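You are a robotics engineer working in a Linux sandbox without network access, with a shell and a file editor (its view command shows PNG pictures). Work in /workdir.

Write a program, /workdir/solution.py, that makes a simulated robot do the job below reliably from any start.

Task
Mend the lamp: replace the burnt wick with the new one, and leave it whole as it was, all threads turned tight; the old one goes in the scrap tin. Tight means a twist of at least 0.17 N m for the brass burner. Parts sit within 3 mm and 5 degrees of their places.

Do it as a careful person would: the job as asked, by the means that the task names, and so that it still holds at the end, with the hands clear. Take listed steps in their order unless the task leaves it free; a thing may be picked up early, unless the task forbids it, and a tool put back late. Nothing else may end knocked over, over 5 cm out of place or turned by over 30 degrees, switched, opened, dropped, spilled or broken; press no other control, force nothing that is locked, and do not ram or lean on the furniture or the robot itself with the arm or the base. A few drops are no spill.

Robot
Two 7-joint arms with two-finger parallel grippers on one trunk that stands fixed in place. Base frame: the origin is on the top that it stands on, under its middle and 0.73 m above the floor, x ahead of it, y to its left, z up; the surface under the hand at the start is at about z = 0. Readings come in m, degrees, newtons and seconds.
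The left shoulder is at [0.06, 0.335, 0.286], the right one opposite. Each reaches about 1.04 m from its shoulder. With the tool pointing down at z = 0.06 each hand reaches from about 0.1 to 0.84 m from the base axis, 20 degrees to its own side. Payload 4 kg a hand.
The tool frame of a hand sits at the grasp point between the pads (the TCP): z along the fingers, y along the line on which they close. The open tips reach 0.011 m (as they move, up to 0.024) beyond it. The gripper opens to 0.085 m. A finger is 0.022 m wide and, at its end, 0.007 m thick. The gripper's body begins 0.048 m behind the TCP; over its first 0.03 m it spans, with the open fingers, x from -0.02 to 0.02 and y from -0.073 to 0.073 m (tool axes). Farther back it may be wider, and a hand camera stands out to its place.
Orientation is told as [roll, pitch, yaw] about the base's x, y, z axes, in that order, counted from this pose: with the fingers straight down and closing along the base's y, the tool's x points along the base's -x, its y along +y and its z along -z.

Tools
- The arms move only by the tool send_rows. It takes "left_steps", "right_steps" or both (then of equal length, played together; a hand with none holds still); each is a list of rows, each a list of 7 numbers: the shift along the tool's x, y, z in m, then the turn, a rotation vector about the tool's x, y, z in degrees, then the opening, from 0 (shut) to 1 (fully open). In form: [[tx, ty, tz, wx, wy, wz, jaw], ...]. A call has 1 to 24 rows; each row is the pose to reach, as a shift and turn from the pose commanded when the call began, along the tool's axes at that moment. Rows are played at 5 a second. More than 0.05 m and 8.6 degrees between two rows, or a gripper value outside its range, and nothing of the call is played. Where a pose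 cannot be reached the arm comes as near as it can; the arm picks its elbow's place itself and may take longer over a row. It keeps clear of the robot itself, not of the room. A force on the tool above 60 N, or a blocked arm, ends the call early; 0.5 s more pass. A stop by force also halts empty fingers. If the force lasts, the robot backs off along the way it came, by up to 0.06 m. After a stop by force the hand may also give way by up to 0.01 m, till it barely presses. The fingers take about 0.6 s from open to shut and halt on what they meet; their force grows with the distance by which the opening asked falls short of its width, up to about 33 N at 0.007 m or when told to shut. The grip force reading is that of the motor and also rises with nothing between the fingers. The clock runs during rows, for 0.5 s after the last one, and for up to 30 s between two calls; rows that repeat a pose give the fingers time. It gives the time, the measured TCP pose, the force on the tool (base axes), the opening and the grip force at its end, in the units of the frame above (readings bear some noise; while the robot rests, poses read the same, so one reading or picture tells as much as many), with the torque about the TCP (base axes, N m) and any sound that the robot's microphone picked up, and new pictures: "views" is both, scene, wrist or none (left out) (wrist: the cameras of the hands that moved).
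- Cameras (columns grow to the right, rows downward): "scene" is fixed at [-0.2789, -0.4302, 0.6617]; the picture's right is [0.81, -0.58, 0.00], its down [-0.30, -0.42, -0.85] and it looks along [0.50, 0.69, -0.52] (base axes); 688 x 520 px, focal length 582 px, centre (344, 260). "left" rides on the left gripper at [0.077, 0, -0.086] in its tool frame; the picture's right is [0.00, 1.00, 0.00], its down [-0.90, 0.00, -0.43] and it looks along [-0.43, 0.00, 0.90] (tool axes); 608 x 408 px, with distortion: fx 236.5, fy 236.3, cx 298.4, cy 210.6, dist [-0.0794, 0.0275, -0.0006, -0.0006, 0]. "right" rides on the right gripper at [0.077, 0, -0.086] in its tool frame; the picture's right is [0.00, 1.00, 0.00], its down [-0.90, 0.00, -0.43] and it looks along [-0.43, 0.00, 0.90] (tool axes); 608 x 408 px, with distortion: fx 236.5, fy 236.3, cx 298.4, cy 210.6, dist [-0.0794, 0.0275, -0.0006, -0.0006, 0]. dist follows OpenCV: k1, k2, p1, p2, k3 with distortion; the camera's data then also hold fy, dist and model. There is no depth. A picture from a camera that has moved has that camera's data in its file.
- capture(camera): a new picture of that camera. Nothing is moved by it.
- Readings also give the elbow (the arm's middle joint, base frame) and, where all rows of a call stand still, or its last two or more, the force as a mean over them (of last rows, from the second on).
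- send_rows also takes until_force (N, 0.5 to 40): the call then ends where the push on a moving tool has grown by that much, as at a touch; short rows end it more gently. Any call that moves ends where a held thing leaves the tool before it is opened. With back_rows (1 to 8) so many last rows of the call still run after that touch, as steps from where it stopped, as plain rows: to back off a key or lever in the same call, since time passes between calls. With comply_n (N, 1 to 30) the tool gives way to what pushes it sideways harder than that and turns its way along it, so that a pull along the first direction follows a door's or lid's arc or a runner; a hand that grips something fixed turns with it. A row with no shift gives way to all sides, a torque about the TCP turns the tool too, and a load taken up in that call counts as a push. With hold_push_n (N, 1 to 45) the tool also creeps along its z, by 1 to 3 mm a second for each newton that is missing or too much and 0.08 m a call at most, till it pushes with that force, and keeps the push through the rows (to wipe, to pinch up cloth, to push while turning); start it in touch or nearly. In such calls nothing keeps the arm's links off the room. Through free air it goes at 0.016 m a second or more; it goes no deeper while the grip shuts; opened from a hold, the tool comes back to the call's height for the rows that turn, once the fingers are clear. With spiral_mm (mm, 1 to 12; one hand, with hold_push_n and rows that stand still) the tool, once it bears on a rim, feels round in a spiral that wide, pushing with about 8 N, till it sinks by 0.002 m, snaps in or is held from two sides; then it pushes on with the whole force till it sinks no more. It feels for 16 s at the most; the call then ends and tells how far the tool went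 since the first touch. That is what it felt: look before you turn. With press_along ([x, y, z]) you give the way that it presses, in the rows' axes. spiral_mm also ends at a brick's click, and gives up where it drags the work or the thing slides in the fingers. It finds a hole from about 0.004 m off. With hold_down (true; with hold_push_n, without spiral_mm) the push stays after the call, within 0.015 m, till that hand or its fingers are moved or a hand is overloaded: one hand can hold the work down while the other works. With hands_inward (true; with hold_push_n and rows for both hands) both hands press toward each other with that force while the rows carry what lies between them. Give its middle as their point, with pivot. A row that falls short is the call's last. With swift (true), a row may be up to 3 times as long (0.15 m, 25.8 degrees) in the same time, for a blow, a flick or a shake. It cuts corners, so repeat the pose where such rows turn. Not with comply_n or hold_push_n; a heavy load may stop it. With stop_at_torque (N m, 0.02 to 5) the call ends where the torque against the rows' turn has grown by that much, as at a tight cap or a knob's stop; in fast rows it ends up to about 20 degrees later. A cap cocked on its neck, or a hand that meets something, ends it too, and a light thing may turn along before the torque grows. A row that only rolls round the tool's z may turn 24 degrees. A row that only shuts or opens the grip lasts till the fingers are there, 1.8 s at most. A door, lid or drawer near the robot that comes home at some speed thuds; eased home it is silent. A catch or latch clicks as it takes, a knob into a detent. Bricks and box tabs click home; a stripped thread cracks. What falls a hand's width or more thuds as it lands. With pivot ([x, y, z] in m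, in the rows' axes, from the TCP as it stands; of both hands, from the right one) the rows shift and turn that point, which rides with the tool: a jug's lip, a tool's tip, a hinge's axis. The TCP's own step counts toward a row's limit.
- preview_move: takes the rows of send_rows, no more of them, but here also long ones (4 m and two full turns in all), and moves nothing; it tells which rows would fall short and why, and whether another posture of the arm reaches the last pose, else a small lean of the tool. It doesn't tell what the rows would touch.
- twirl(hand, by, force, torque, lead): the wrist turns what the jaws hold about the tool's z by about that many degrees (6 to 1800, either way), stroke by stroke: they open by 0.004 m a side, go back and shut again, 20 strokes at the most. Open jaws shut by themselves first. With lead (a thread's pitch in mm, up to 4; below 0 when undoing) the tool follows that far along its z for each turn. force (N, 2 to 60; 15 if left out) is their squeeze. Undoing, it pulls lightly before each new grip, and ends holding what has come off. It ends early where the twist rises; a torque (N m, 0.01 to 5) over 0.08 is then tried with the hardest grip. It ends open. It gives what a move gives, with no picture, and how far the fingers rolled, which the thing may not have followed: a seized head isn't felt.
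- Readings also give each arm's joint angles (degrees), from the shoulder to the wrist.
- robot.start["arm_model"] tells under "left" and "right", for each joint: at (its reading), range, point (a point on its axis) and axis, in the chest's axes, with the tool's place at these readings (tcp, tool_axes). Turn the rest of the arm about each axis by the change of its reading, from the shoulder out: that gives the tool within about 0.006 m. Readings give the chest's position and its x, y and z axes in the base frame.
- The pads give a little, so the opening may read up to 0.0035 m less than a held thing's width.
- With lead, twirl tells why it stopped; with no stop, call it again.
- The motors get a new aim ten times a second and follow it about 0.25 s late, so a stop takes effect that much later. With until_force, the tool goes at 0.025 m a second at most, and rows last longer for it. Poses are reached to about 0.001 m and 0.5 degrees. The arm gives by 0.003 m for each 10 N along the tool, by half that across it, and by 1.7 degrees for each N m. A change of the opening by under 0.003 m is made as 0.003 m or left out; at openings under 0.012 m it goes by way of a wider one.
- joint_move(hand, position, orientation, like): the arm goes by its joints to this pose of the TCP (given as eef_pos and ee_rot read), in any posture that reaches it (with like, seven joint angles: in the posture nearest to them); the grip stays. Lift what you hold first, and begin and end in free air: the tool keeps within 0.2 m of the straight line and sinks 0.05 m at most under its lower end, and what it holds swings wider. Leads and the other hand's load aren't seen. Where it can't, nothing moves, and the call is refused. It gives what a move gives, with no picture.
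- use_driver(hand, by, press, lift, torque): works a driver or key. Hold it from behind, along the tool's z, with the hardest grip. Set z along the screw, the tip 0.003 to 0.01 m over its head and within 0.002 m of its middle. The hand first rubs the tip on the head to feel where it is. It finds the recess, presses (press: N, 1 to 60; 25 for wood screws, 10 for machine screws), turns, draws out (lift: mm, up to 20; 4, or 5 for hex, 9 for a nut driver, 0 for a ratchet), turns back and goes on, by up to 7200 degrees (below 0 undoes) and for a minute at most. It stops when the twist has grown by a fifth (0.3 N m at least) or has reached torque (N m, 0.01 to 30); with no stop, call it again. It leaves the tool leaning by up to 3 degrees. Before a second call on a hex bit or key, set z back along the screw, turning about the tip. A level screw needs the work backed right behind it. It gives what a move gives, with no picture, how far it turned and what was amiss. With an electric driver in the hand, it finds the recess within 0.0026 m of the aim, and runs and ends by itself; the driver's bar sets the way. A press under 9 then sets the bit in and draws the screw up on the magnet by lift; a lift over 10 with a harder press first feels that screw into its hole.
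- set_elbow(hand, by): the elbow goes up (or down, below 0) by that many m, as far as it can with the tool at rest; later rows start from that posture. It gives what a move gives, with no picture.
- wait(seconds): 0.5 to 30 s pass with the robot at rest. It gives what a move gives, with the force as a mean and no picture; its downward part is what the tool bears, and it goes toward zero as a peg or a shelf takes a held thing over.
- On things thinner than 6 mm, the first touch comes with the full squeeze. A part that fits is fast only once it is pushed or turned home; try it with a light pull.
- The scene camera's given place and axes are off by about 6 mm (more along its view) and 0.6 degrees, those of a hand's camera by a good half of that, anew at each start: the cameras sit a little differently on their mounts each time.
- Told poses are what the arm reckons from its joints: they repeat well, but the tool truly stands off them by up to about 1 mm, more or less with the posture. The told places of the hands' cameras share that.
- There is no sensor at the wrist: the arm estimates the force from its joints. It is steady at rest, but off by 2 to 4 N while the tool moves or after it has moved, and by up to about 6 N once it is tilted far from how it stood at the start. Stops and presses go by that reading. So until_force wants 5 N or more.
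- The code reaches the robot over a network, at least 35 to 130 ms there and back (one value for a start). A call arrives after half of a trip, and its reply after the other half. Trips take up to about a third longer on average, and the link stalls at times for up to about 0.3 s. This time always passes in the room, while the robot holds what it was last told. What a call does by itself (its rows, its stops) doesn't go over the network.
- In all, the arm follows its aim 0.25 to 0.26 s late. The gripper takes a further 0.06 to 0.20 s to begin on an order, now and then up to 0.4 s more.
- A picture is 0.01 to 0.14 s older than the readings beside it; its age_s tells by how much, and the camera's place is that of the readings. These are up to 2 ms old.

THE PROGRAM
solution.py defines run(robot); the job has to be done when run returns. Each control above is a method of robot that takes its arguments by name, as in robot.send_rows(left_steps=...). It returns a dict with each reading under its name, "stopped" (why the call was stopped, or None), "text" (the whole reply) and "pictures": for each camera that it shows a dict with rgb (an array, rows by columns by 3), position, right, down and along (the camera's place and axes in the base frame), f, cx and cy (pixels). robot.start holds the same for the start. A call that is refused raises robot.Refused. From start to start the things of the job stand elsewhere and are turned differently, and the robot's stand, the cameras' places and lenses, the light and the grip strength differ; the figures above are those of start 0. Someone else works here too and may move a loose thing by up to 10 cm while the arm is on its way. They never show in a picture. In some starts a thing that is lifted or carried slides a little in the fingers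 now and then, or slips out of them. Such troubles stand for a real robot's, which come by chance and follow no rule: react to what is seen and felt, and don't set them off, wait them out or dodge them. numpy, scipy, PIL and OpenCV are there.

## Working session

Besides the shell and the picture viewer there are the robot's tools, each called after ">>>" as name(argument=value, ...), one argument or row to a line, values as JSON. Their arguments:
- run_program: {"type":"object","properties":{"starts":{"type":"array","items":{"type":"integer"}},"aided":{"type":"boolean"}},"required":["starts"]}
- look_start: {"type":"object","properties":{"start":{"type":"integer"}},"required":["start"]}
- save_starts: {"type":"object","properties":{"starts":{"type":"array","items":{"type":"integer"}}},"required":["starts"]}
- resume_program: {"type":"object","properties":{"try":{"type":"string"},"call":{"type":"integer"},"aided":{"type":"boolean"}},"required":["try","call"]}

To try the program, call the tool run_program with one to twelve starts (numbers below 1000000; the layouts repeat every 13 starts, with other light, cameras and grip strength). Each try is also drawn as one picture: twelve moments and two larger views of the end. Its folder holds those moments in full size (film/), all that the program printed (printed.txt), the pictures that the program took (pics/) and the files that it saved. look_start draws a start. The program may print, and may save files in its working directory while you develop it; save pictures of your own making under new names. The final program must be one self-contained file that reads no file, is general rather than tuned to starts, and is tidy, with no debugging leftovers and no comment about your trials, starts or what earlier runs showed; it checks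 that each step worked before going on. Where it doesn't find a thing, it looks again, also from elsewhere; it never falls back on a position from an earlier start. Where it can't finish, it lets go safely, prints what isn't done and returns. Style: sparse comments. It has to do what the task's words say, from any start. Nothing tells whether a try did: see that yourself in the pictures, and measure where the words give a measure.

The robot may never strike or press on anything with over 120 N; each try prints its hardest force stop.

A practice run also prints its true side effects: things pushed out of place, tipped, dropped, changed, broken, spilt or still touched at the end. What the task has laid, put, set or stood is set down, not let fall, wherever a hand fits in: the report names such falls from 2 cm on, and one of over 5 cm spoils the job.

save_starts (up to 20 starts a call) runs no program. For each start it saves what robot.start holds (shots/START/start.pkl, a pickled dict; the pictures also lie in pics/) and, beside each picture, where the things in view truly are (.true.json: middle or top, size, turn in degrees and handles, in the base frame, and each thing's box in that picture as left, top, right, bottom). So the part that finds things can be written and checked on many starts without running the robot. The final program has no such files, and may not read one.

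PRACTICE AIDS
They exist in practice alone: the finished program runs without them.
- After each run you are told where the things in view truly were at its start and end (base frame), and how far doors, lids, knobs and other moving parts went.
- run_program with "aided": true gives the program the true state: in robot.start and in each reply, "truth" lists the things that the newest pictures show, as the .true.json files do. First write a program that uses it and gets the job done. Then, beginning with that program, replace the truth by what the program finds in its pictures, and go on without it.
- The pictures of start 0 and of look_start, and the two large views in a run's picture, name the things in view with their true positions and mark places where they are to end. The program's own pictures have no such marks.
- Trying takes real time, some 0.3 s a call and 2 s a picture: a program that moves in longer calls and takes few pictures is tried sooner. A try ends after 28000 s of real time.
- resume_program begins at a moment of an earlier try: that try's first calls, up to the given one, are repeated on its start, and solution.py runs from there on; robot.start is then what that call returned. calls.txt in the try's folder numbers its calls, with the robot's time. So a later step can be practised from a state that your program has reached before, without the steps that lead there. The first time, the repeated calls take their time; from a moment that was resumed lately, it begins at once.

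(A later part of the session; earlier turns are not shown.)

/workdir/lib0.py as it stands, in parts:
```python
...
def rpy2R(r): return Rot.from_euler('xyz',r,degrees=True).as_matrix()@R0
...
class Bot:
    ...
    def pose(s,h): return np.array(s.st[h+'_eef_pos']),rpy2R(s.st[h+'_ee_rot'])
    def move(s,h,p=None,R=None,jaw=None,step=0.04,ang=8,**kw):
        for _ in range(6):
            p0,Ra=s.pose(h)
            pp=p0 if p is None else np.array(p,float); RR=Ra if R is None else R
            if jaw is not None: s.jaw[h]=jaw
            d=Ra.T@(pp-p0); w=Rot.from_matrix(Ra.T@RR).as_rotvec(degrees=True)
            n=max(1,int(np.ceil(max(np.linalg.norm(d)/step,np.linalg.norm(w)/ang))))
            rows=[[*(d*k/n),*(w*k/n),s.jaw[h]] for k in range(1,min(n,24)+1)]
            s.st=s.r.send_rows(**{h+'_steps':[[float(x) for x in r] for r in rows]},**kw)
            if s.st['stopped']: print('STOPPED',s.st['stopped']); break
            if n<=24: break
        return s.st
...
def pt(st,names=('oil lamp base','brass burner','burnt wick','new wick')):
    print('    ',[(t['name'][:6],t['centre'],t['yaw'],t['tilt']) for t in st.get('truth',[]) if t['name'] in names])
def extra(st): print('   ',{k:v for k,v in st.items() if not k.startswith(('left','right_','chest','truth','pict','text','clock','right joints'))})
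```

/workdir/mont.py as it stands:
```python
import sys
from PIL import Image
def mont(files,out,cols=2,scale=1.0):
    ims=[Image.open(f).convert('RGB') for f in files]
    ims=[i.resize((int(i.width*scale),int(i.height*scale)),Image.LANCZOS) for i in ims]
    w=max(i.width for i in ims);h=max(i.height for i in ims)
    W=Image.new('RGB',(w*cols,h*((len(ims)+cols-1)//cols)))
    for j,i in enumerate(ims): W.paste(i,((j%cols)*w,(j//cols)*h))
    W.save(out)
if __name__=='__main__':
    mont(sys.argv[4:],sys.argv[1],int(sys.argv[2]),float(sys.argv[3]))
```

View /workdir/tmp/a.png

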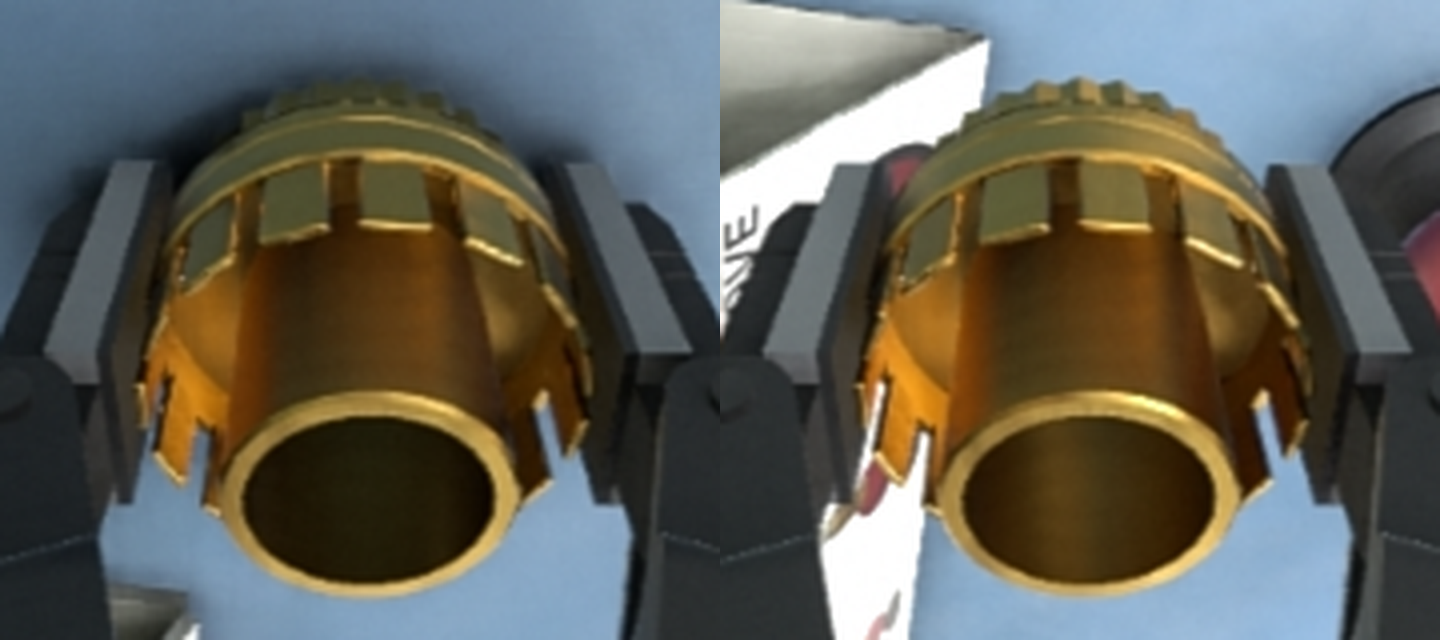

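>>> resume_program(
  try="runs/007_start0",
  call=109,
  aided=true,
)

```text
start 0: the program ran to its end; ended at 222 s after 8 calls; force stops 0; side effects: none; picture: runs/009_start0/film.png
truly, at the start (base frame, m): oil lamp base middle [0.122, 0.166, 0.081], turned -65.0 degrees; new wick middle [0.242, 0.047, 0.023], turned 43.0 degrees; glass chimney middle [0.122, 0.166, 0.203], turned -65.0 degrees; brass burner middle [0.122, 0.166, 0.135], turned -65.0 degrees; burnt wick middle [0.122, 0.166, 0.143], turned -65.0 degrees; paraffin scrap top [0.193, -0.07, 0.004], turned -56.0 degrees; lamp leaflet middle [0.454, 0.276, 0.133], turned -99.0 degrees
truly, at the end (base frame, m): oil lamp base middle [0.122, 0.166, 0.081], turned -64.0 degrees; new wick middle [0.122, 0.166, 0.143], turned 45.0 degrees; glass chimney middle [0.28, 0.13, 0.075], turned -65.0 degrees; brass burner middle [0.312, 0.007, 0.023], turned -13.0 degrees; burnt wick middle [0.193, -0.07, 0.027], turned -64.0 degrees; paraffin scrap top [0.193, -0.07, 0.004], turned -56.0 degrees; scrap tin middle [0.193, -0.07, 0.013], turned -56.0 degrees; lamp leaflet middle [0.454, 0.276, 0.133], turned -99.0 degrees
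 right t 215.4 [0.3012, -0.0012, 0.0222] [0.1, 0.1, 90.1] F [1.0, 1.1, 2.3] M [-0.19, 0.2, 0.04] gap 0.0505 g 33.2 q [13.0, 65.8, -70.5, 112.3, 72.8, 64.2, 153.0] stop None
     [('brass ', [0.301, 0.0, 0.023], -6.0, 0)]
STOPPED stopped in row 4 (right hand): the held thing left the tool; the commanded pose is now the measured one
 right t 216.8 [0.3003, -0.0008, 0.1707] [-0.2, -0.2, 90.1] F [2.6, 0.6, -0.5] M [-0.22, 0.25, -0.1] gap 0.0395 g 0.1 q [7.8, 53.3, -85.3, 104.5, 55.2, 77.5, 163.2] stop stopped in row 4 (right hand): the held thing left the tool; the commanded pose is now the measured one
    {'stopped': 'stopped in row 4 (right hand): the held thing left the tool; the commanded pose is now the measured one', 'stopped in row 4 (right hand)': 'the held thing left the tool; the commanded pose is now the measured one'}
     [('brass ', [0.312, 0.007, 0.023], -13.0, 0)]
 right t 218.3 [0.1993, 0.0191, 0.2606] [-0.3, -0.1, 90.1] F [2.5, 0.1, 0.9] M [0.05, 0.28, -0.12] gap 0.0 g 26.8 q [16.0, 42.3, -91.8, 100.4, 43.0, 83.6, 155.7] stop None
    {'stopped': None}
     [('brass ', [0.312, 0.007, 0.023], -13.0, 0)]
 right t 220.2 [0.1224, 0.1676, 0.2391] [0.4, 0.2, 90.0] F [1.8, 1.9, 1.2] M [-0.32, 0.1, 0.0] gap 0.0 g 26.6 q [47.4, 50.1, -76.0, 78.4, 47.8, 87.0, 150.5] stop None
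    {'stopped': None}
     [('brass ', [0.312, 0.007, 0.023], -13.0, 0)]
 right t 221.8 [0.1228, 0.1653, 0.2] [0.0, -0.3, 90.0] F [1.9, 0.1, -0.2] M [-0.08, 0.19, 0.09] gap 0.0 g 26.2 q [46.6, 52.5, -75.2, 83.7, 50.8, 82.0, 147.6] stop None
    {'stopped': None}
     [('brass ', [0.312, 0.007, 0.023], -13.0, 0)]
```

```bash
cd /workdir; cut -c1-130 runs/009_start0/printed.txt | head -18
```

```text
 right t 215.4 [0.3012, -0.0012, 0.0222] [0.1, 0.1, 90.1] F [1.0, 1.1, 2.3] M [-0.19, 0.2, 0.04] gap 0.0505 g 33.2 q [13.0, 65.8, 
     [('brass ', [0.301, 0.0, 0.023], -6.0, 0)]
STOPPED stopped in row 4 (right hand): the held thing left the tool; the commanded pose is now the measured one
 right t 216.8 [0.3003, -0.0008, 0.1707] [-0.2, -0.2, 90.1] F [2.6, 0.6, -0.5] M [-0.22, 0.25, -0.1] gap 0.0395 g 0.1 q [7.8, 53.3
    {'stopped': 'stopped in row 4 (right hand): the held thing left the tool; the commanded pose is now the measured one', 'stoppe
     [('brass ', [0.312, 0.007, 0.023], -13.0, 0)]
 right t 218.3 [0.1993, 0.0191, 0.2606] [-0.3, -0.1, 90.1] F [2.5, 0.1, 0.9] M [0.05, 0.28, -0.12] gap 0.0 g 26.8 q [16.0, 42.3, -
    {'stopped': None}
     [('brass ', [0.312, 0.007, 0.023], -13.0, 0)]
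 right t 220.2 [0.1224, 0.1676, 0.2391] [0.4, 0.2, 90.0] F [1.8, 1.9, 1.2] M [-0.32, 0.1, 0.0] gap 0.0 g 26.6 q [47.4, 50.1, -76.0
    {'stopped': None}
     [('brass ', [0.312, 0.007, 0.023], -13.0, 0)]
 right t 221.8 [0.1228, 0.1653, 0.2] [0.0, -0.3, 90.0] F [1.9, 0.1, -0.2] M [-0.08, 0.19, 0.09] gap 0.0 g 26.2 q [46.6, 52.5, -75.
    {'stopped': None}
     [('brass ', [0.312, 0.007, 0.023], -13.0, 0)]
```

>>> save_starts(
  starts=[13,14,15,16,17,18,19,20,21,22,23,24,25,26,27,28,29,30,31,32],
)

```text
shots/13: start.pkl, pics/000_scene.true.json, pics/000_right.true.json, pics/000_left.true.json
shots/14: start.pkl, pics/000_scene.true.json, pics/000_right.true.json, pics/000_left.true.json
shots/15: start.pkl, pics/000_scene.true.json, pics/000_right.true.json, pics/000_left.true.json
shots/16: start.pkl, pics/000_scene.true.json, pics/000_right.true.json, pics/000_left.true.json
shots/17: start.pkl, pics/000_scene.true.json, pics/000_right.true.json, pics/000_left.true.json
shots/18: start.pkl, pics/000_scene.true.json, pics/000_right.true.json, pics/000_left.true.json
shots/19: start.pkl, pics/000_scene.true.json, pics/000_right.true.json, pics/000_left.true.json
shots/20: start.pkl, pics/000_scene.true.json, pics/000_right.true.json, pics/000_left.true.json
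shots/21: start.pkl, pics/000_scene.true.json, pics/000_right.true.json, pics/000_left.true.json
shots/22: start.pkl, pics/000_scene.true.json, pics/000_right.true.json, pics/000_left.true.json
shots/23: start.pkl, pics/000_scene.true.json, pics/000_right.true.json, pics/000_left.true.json
shots/24: start.pkl, pics/000_scene.true.json, pics/000_right.true.json, pics/000_left.true.json
shots/25: start.pkl, pics/000_scene.true.json, pics/000_right.true.json, pics/000_left.true.json
shots/26: start.pkl, pics/000_scene.true.json, pics/000_right.true.json, pics/000_left.true.json
shots/27: start.pkl, pics/000_scene.true.json, pics/000_right.true.json, pics/000_left.true.json
shots/28: start.pkl, pics/000_scene.true.json, pics/000_right.true.json, pics/000_left.true.json
shots/29: start.pkl, pics/000_scene.true.json, pics/000_right.true.json, pics/000_left.true.json
shots/30: start.pkl, pics/000_scene.true.json, pics/000_right.true.json, pics/000_left.true.json
shots/31: start.pkl, pics/000_scene.true.json, pics/000_right.true.json, pics/000_left.true.json
shots/32: start.pkl, pics/000_scene.true.json, pics/000_right.true.json, pics/000_left.true.json
```

```bash
cd /workdir; python3 -c "
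import json,pickle
for i in list(range(33)):
    T={}
    for c in ('scene','left','right'):
        for t in json.load(open(f'shots/{i}/pics/000_{c}.true.json'))['things']: T[t['name']]=t
    s=pickle.load(open(f'shots/{i}/start.pkl','rb'))
    g=lambda n:(T[n].get('centre') or T[n]['top'])[:2]+[T[n]['yaw']] if n in T else None
    if i%13 in (0,1,4,6,8): print(i,i%13,g('oil lamp base'),g('new wick'),g('paraffin scrap'),g('lamp leaflet'),T['glass chimney']['size'][2],s['pictures']['left']['f'],s['pictures']['left']['rgb'].shape,s['pictures']['scene']['position'])
"; python3 mont.py tmp/a.png 5 0.55 $(for i in $(seq 13 32); do echo shots/$i/pics/000_right.png; done)
```

```text
0 0 [0.122, 0.166, -65.0] [0.242, 0.047, 43.0] [0.193, -0.07, -56.0] [0.454, 0.276, -99.0] 0.15 236.5 (408, 608, 3) [-0.2789 -0.4302  0.6617]
1 1 [0.245, 0.257, -136.0] [0.128, 0.081, 145.0] [0.054, 0.191, -69.0] [0.342, 0.64, -109.0] 0.15 236.5 (408, 608, 3) [-0.1076  0.0316  0.7969]
4 4 [0.151, 0.041, 136.0] [0.039, 0.216, -168.0] [0.226, 0.296, -112.0] None 0.15 236.5 (408, 608, 3) [0.8519 0.5847 0.7418]
6 6 [0.019, -0.15, 45.0] [0.147, -0.03, -10.0] [0.015, 0.15, 84.0] None 0.15 236.5 (408, 608, 3) [0.4165 0.7055 0.4518]
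8 8 [0.142, 0.189, -93.0] None [0.135, -0.1, -96.0] [0.453, 0.419, -105.0] 0.15 236.5 (408, 608, 3) [-0.0978  0.0112  0.7985]
13 0 [0.122, 0.166, -65.0] [0.242, 0.047, 43.0] [0.193, -0.07, -56.0] [0.454, 0.275, -99.0] 0.15 236.5 (408, 608, 3) [-0.4195 -0.4055  1.1665]
14 1 [0.245, 0.257, -136.0] [0.128, 0.081, 145.0] [0.054, 0.191, -69.0] [0.342, 0.64, -109.0] 0.15 236.5 (408, 608, 3) [-0.1036  0.0272  0.7981]
17 4 [0.151, 0.041, 136.0] [0.039, 0.216, -168.0] [0.226, 0.296, -112.0] None 0.15 236.5 (408, 608, 3) [0.5966 0.5799 0.9487]
19 6 [0.019, -0.15, 45.0] [0.147, -0.03, -10.0] [0.015, 0.15, 84.0] None 0.15 236.5 (408, 608, 3) [ 0.7998 -0.9099  1.0927]
21 8 [0.142, 0.189, -93.0] None [0.135, -0.1, -96.0] [0.453, 0.419, -105.0] 0.15 236.5 (408, 608, 3) [-0.104   0.0151  0.7945]
26 0 [0.122, 0.166, -65.0] [0.242, 0.047, 43.0] [0.193, -0.07, -56.0] [0.454, 0.276, -99.0] 0.15 236.5 (408, 608, 3) [-0.4675 -0.6955  0.8901]
27 1 [0.245, 0.257, -136.0] [0.128, 0.081, 145.0] [0.054, 0.191, -69.0] [0.342, 0.64, -109.0] 0.15 236.5 (408, 608, 3) [-0.109   0.0277  0.7945]
30 4 [0.151, 0.041, 136.0] [0.039, 0.216, -168.0] [0.226, 0.296, -112.0] None 0.15 236.5 (408, 608, 3) [0.853  0.5701 0.7322]
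32 6 [0.019, -0.15, 45.0] [0.147, -0.03, -10.0] [0.015, 0.15, 84.0] None 0.15 236.5 (408, 608, 3) [ 0.7559 -1.0262  1.0457]
```

View /workdir/tmp/a.png

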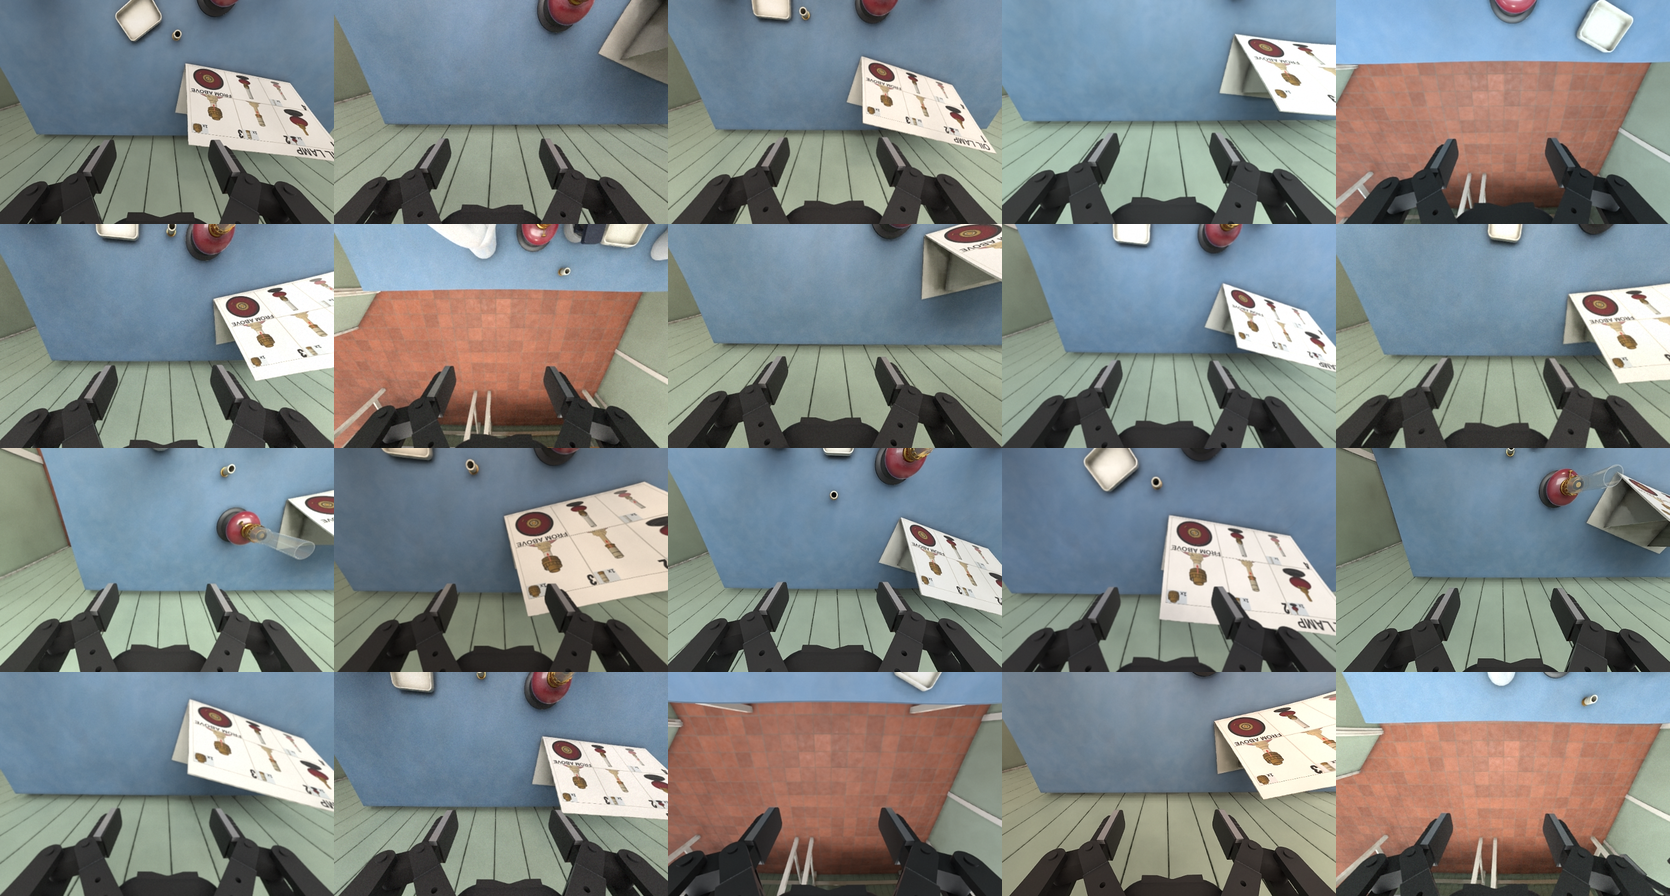

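```bash
cd /workdir; cat lib0.py > solution.py; cat >> solution.py <<'EOF'
def run(robot):
    b=Bot(robot)
    h='right'; L=np.array([0.122,0.166]); R=rpy2R([0,0,90]); b.jaw[h]=0
    N=('brass burner','oil lamp base')
    def s(tag):
        t=b.st; print(tag,t[h+'_eef_pos'],t[h+'_ee_rot'],'F',t[h+'_wrist_force'],'gap',t[h+'_finger_gap'],str(t['stopped'])[:40], end=''); pt(robot.capture(camera=h),N)
    b.move(h,[*L,0.2],rpy2R([0,0,109]),step=0.01)
    b.move(h,[*L,0.2],R)
    for dx in (0.0,0.001,0.002,0.003,0.005):
        b.move(h,[L[0]+dx,L[1],0.2],R,step=0.01); b.move(h,[L[0]+dx,L[1],0.2],R,step=0.01)
        if b.st[h+'_finger_gap']<0.04: return
        b.move(h,[L[0]+dx,L[1],0.135],R,until_force=6); s(dx)
        p,_=b.pose(h); b.move(h,[p[0],p[1],0.2],R,step=0.01)
    b.move(h,[*L,0.2],R); b.move(h,[*L,0.135],R,until_force=6); s('down')
    for i in range(6):
        b.st=robot.twirl(hand=h,by=360,force=20,lead=2,torque=0.25); s('tw'); extra(b.st); print(b.st['clock'])
        if b.st['stopped']: break
    print(b.st['text'])
EOF
sed -i "s/    if b.st\['stopped'\]: print('STOPPED'/XX/" solution.py; sed -i "s/print('STOPPED',s.st\['stopped'\]); break/break/" solution.py lib0.py
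```

```text
(no output)
```

>>> resume_program(
  try="runs/005_start0",
  call=58,
  aided=true,
)

```text
start 0: the program ran to its end; ended at 362 s after 42 calls; force stops 0; side effects: none; picture: runs/011_start0/film.png
truly, at the start (base frame, m): oil lamp base middle [0.122, 0.166, 0.081], turned -65.0 degrees; new wick middle [0.242, 0.047, 0.023], turned 43.0 degrees; glass chimney middle [0.122, 0.166, 0.203], turned -65.0 degrees; brass burner middle [0.122, 0.166, 0.135], turned -65.0 degrees; burnt wick middle [0.122, 0.166, 0.143], turned -65.0 degrees; paraffin scrap top [0.193, -0.07, 0.004], turned -56.0 degrees; lamp leaflet middle [0.454, 0.276, 0.133], turned -99.0 degrees
truly, at the end (base frame, m): oil lamp base middle [0.125, 0.163, 0.081], turned -63.0 degrees; new wick middle [0.242, 0.047, 0.023], turned 43.0 degrees; glass chimney middle [0.28, 0.13, 0.075], turned -65.0 degrees; brass burner middle [0.124, 0.172, 0.169], turned -13.0 degrees; burnt wick middle [0.124, 0.176, 0.177], turned 40.0 degrees; paraffin scrap top [0.193, -0.07, 0.004], turned -56.0 degrees; scrap tin middle [0.193, -0.07, 0.013], turned -56.0 degrees; lamp leaflet middle [0.454, 0.276, 0.133], turned -99.0 degrees
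126, 0.165, 0.168], -6.0, 2)]
down [0.1211, 0.1655, 0.1881] [-0.2, 0.1, 89.8] F [1.9, 0.4, 2.2] gap 0.0505 stopped in row 1 (right hand): the force     [('oil la', [0.125, 0.163, 0.081], -63.0, 0), ('brass ', [0.121, 0.166, 0.184], -6.0, 2)]
tw [0.123, 0.1652, 0.1882] [0.1, 0.0, -90.2] F [1.1, 0.9, 0.7] gap 0.0752 None     [('oil la', [0.125, 0.163, 0.081], -63.0, 0), ('brass ', [0.124, 0.174, 0.168], -8.0, 38)]
    {'stopped': None, 'fingers rolled': 360.0, 'strokes': 3}
208.6
tw [0.1235, 0.1627, 0.1881] [-0.5, 0.2, 90.1] F [2.3, 0.8, 0.6] gap 0.0749 None     [('oil la', [0.125, 0.163, 0.081], -63.0, 0), ('brass ', [0.124, 0.173, 0.169], -9.0, 34)]
    {'stopped': None, 'fingers rolled': 360.0, 'strokes': 3}
231.8
tw [0.1241, 0.1633, 0.1882] [-0.7, 0.3, 90.3] F [2.1, 0.9, -0.3] gap 0.0737 None     [('oil la', [0.125, 0.163, 0.081], -63.0, 0), ('brass ', [0.124, 0.173, 0.168], -10.0, 35)]
    {'stopped': None, 'fingers rolled': 360.0, 'strokes': 3}
264.7
tw [0.1245, 0.162, 0.1884] [-0.7, 0.6, 89.9] F [2.6, -0.7, 0.0] gap 0.0737 None     [('oil la', [0.125, 0.163, 0.081], -63.0, 0), ('brass ', [0.124, 0.173, 0.168], -10.0, 36)]
    {'stopped': None, 'fingers rolled': 360.0, 'strokes': 3}
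297.1
tw [0.1244, 0.1623, 0.1883] [-0.6, 0.4, 89.9] F [1.6, 1.1, 1.4] gap 0.0741 None     [('oil la', [0.125, 0.163, 0.081], -63.0, 0), ('brass ', [0.124, 0.172, 0.169], -11.0, 32)]
    {'stopped': None, 'fingers rolled': 360.0, 'strokes': 3}
329.6
tw [0.1244, 0.1636, 0.1884] [-0.7, 0.2, 89.8] F [1.0, 0.3, 0.5] gap 0.0737 None     [('oil la', [0.125, 0.163, 0.081], -63.0, 0), ('brass ', [0.124, 0.172, 0.169], -13.0, 32)]
    {'stopped': None, 'fingers rolled': 360.0, 'strokes': 3}
362.1
clock: 362.1
left_eef_pos: [0.357, 0.4882, 0.4341]
left_ee_rot: [0.0, 0.1, 0.1]
left_wrist_force: [-0.6, 0.1, -0.4]
left_mean force: [-0.55, 0.01, -0.36]
left_moment: [-0.02, -0.09, 0.01]
left_finger_gap: 0.0851
left_grasp_force: 0.1
left_joint angles: [-5.1, 3.0, 25.1, 80.4, -1.3, 97.0, -150.0]
left_elbow: [0.0841, 0.338, 0.706]
right_eef_pos: [0.1244, 0.1636, 0.1884]
right_ee_rot: [-0.7, 0.2, 89.8]
right_wrist_force: [1.0, 0.3, 0.5]
right_mean force: [1.11, 0.37, 0.44]
right_moment: [-0.09, 0.04, -0.05]
right_finger_gap: 0.0737
right_grasp_force: 0.1
right_joint angles: [94.7, 32.1, 18.8, 86.7, -10.3, 63.1, -164.0]
right_elbow: [0.0469, -0.1051, 0.641]
chest position: [0.0003, -0.0001, 0.2859]
chest axes: [[1.0, 0.0, 0.0], [0.0, 1.0, 0.0], [0.0, 0.0, 1.0]]
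fingers rolled: 360.0
strokes: 3
```

```bash
cd /workdir; head -16 runs/010_start0/printed.txt | cut -c1-260
```

```text
head: cannot open 'runs/010_start0/printed.txt' for reading: No such file or directory
```

```bash
cd /workdir; ls runs; head -6 runs/011_start0/printed.txt | cut -c1-260; python3 mont.py tmp/a.png 3 1.0 $(ls runs/011_start0/pics/*_right.png | tail -12 | head -6)
```

```text
002_start1
003_start0
004_start0
005_start0
006_start0
007_start0
008_start0
009_start0
011_start0
0.0 [0.1213, 0.1658, 0.1668] [-0.2, -0.2, 90.1] F [2.1, 0.6, 1.2] gap 0.0505 stopped in row 2 (right hand): the force     [('oil la', [0.122, 0.166, 0.081], -64.0, 0), ('brass ', [0.121, 0.166, 0.163], -5.0, 0)]
0.001 [0.1227, 0.1657, 0.1419] [0.0, -0.2, 90.1] F [2.3, 1.1, 0.0] gap 0.0505 stopped in row 2 (right hand): the force     [('oil la', [0.122, 0.166, 0.081], -64.0, 0), ('brass ', [0.122, 0.166, 0.138], -6.0, 0)]
0.002 [0.1248, 0.1642, 0.1589] [-0.1, 0.0, 90.0] F [3.6, -0.3, 0.0] gap 0.0505 stopped in row 2 (right hand): the force     [('oil la', [0.125, 0.163, 0.081], -63.0, 0), ('brass ', [0.124, 0.165, 0.155], -6.0, 1)]
0.003 [0.125, 0.1649, 0.1766] [0.0, 0.1, 89.6] F [2.7, -2.9, 0.8] gap 0.0505 stopped in row 1 (right hand): the force     [('oil la', [0.125, 0.163, 0.081], -63.0, 0), ('brass ', [0.125, 0.165, 0.173], -7.0, 2)]
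0.005 [0.1258, 0.1644, 0.1718] [0.4, 0.2, 90.3] F [-0.1, -1.2, -0.1] gap 0.0505 stopped in row 2 (right hand): the force     [('oil la', [0.125, 0.163, 0.081], -63.0, 0), ('brass ', [0.126, 0.165, 0.168], -6.0, 2)]
down [0.1211, 0.1655, 0.1881] [-0.2, 0.1, 89.8] F [1.9, 0.4, 2.2] gap 0.0505 stopped in row 1 (right hand): the force     [('oil la', [0.125, 0.163, 0.081], -63.0, 0), ('brass ', [0.121, 0.166, 0.184], -6.0, 2)]
```

View /workdir/tmp/a.png

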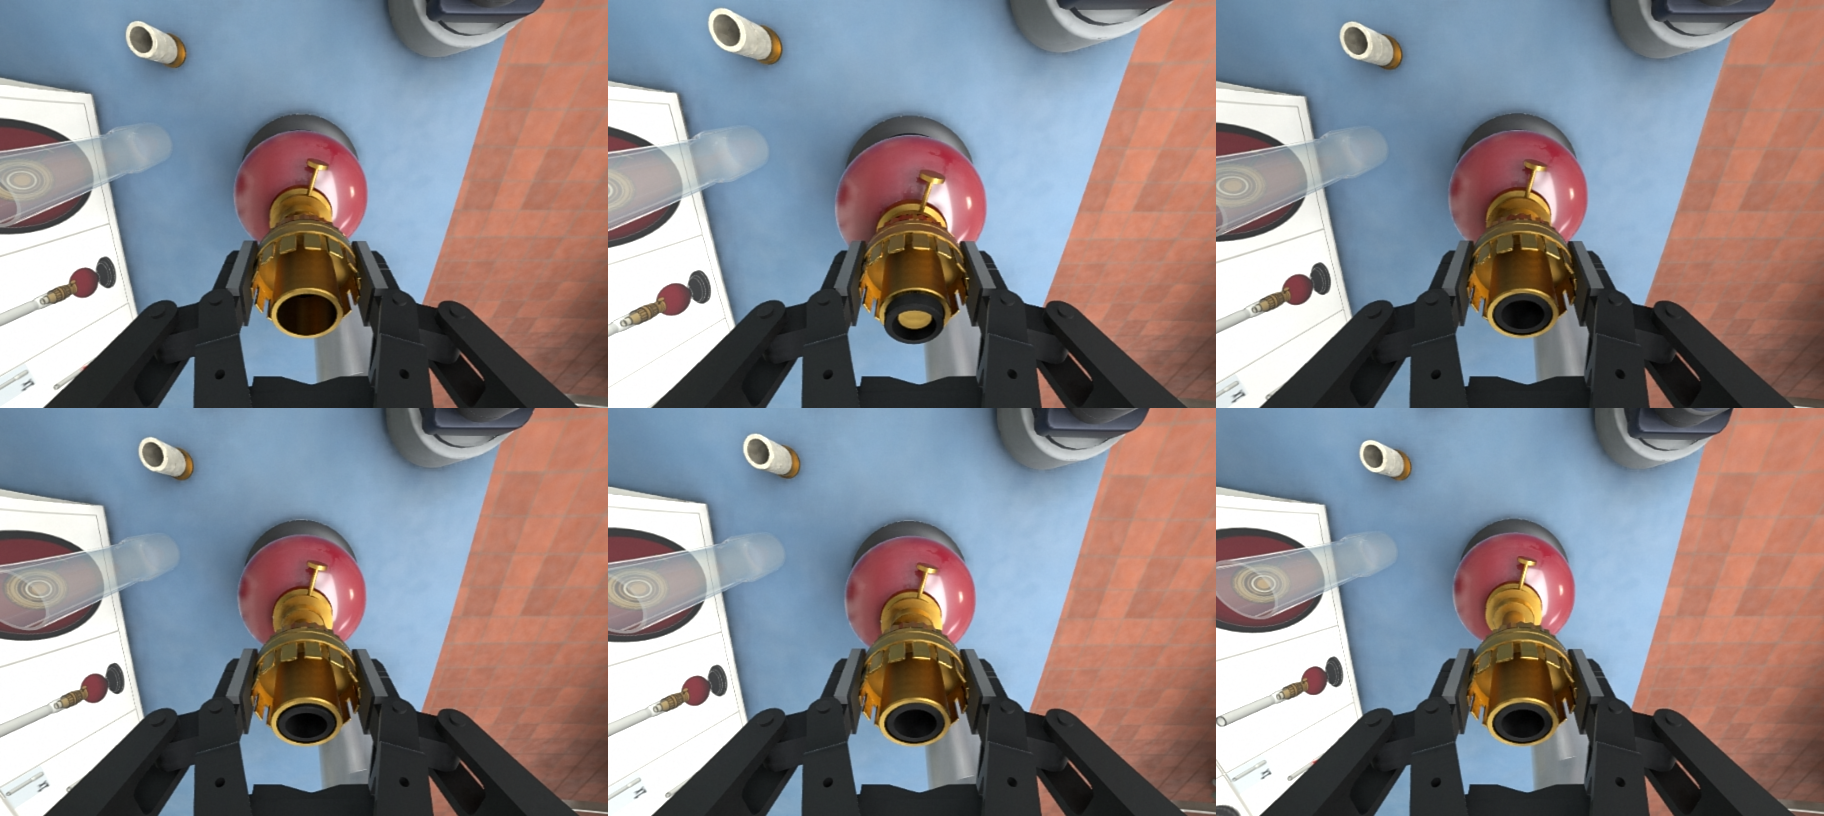

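```bash
cd /workdir
mkdir -p dev; cat > dev/vis.py <<'EOF'
import numpy as np, cv2, json, glob
from PIL import Image
from scipy.spatial.transform import Rotation as Rot
def load(f):
    d=json.load(open(f[:-3]+'json')); d['rgb']=np.array(Image.open(f).convert('RGB')); return d
def proj(d,P,off=np.zeros(6)):
    Rc=np.array([d['right'],d['down'],d['along']]); X=(np.asarray(P)-np.array(d['position']))@Rc.T
    X=(X-off[:3])@Rot.from_rotvec(off[3:]).as_matrix()
    x,y=X[...,0]/X[...,2],X[...,1]/X[...,2]; k1,k2,p1,p2,_=d.get('dist',[0]*5); r=x*x+y*y; s=1+k1*r+k2*r*r
    return np.stack([d['f']*(x*s+2*p1*x*y+p2*(r+2*x*x))+d['cx'],d.get('fy',d['f'])*(y*s+p1*(r+2*y*y)+2*p2*x*y)+d['cy']],-1)
def circ(c,z,r,n=90):
    a=np.linspace(0,2*np.pi,n,endpoint=False); return np.stack([c[0]+r*np.cos(a),c[1]+r*np.sin(a),0*a+z],-1)
def crop(d,box,k,pts=()):
    x0,y0,x1,y1=box; im=cv2.resize(d['rgb'][y0:y1,x0:x1],None,fx=k,fy=k,interpolation=cv2.INTER_CUBIC)
    for uv,col in pts:
        for u,v in uv:
            if np.isfinite(u) and abs(u)<5000 and abs(v)<5000: cv2.circle(im,(int((u-x0+.5)*k),int((v-y0+.5)*k)),1,col,-1)
    return im
def save(ims,f,cols=None):
    cols=cols or len(ims); h=max(i.shape[0] for i in ims); w=max(i.shape[1] for i in ims)
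    W=np.zeros((h*((len(ims)+cols-1)//cols),w*cols,3),np.uint8)
    for j,i in enumerate(ims): W[(j//cols)*h:(j//cols)*h+i.shape[0],(j%cols)*w:(j%cols)*w+i.shape[1]]=i
    Image.fromarray(W).save(f)
EOF
cat > dev/t1.py <<'EOF'
from vis import *
L=(0.122,0.166)
ims=[]
for f,box in (('runs/004_start0/pics/035_right.png',(215,105,395,350)),('runs/006_start0/pics/090_right.png',(215,105,395,350)),('runs/006_start0/pics/110_right.png',(215,105,395,350))):
    d=load(f); ims.append(crop(d,box,3.5))
save(ims,'tmp/a.png')
ims=[]
for f in ('shots/4/pics/000_scene.png','shots/6/pics/000_scene.png','shots/12/pics/000_scene.png'):
    d=load(f); pts=[]
    pts.append((proj(d,np.linspace([0,0,0.13],[-0.12,0,0.75],30)),(255,255,0)))
    for z in (0,0.05): pts.append((proj(d,circ((0,0),z,0.05,30)),(0,255,0)))
    for x in (-0.09,0.07):
        pts.append((proj(d,np.linspace([x,-.03,0.13],[x,.03,0.13],10)),(255,0,0)))
    for y in (-.33,.33):
        for z in (0,0.156,0.286): pts.append((proj(d,circ((0.06,y),z,0.047,30)),(255,0,255)))
    ims.append(crop(d,(100,0,688,520),1,pts))
save(ims,'tmp/b.png')
EOF
PYTHONPATH=dev python3 dev/t1.py
```

```text
Traceback (most recent call last):
  File "/workdir/dev/t1.py", line 1, in <module>
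    from vis import *
  File "/workdir/dev/vis.py", line 1, in <module>
    import numpy as np, cv2, json, glob
ModuleNotFoundError: No module named 'cv2'
```

View /workdir/tmp/b.png

```text
The path /workdir/tmp/b.png does not exist. Please provide a valid path.
```

```bash
cd /workdir; python3 dev/t1.py
```

```text
(no output)
```

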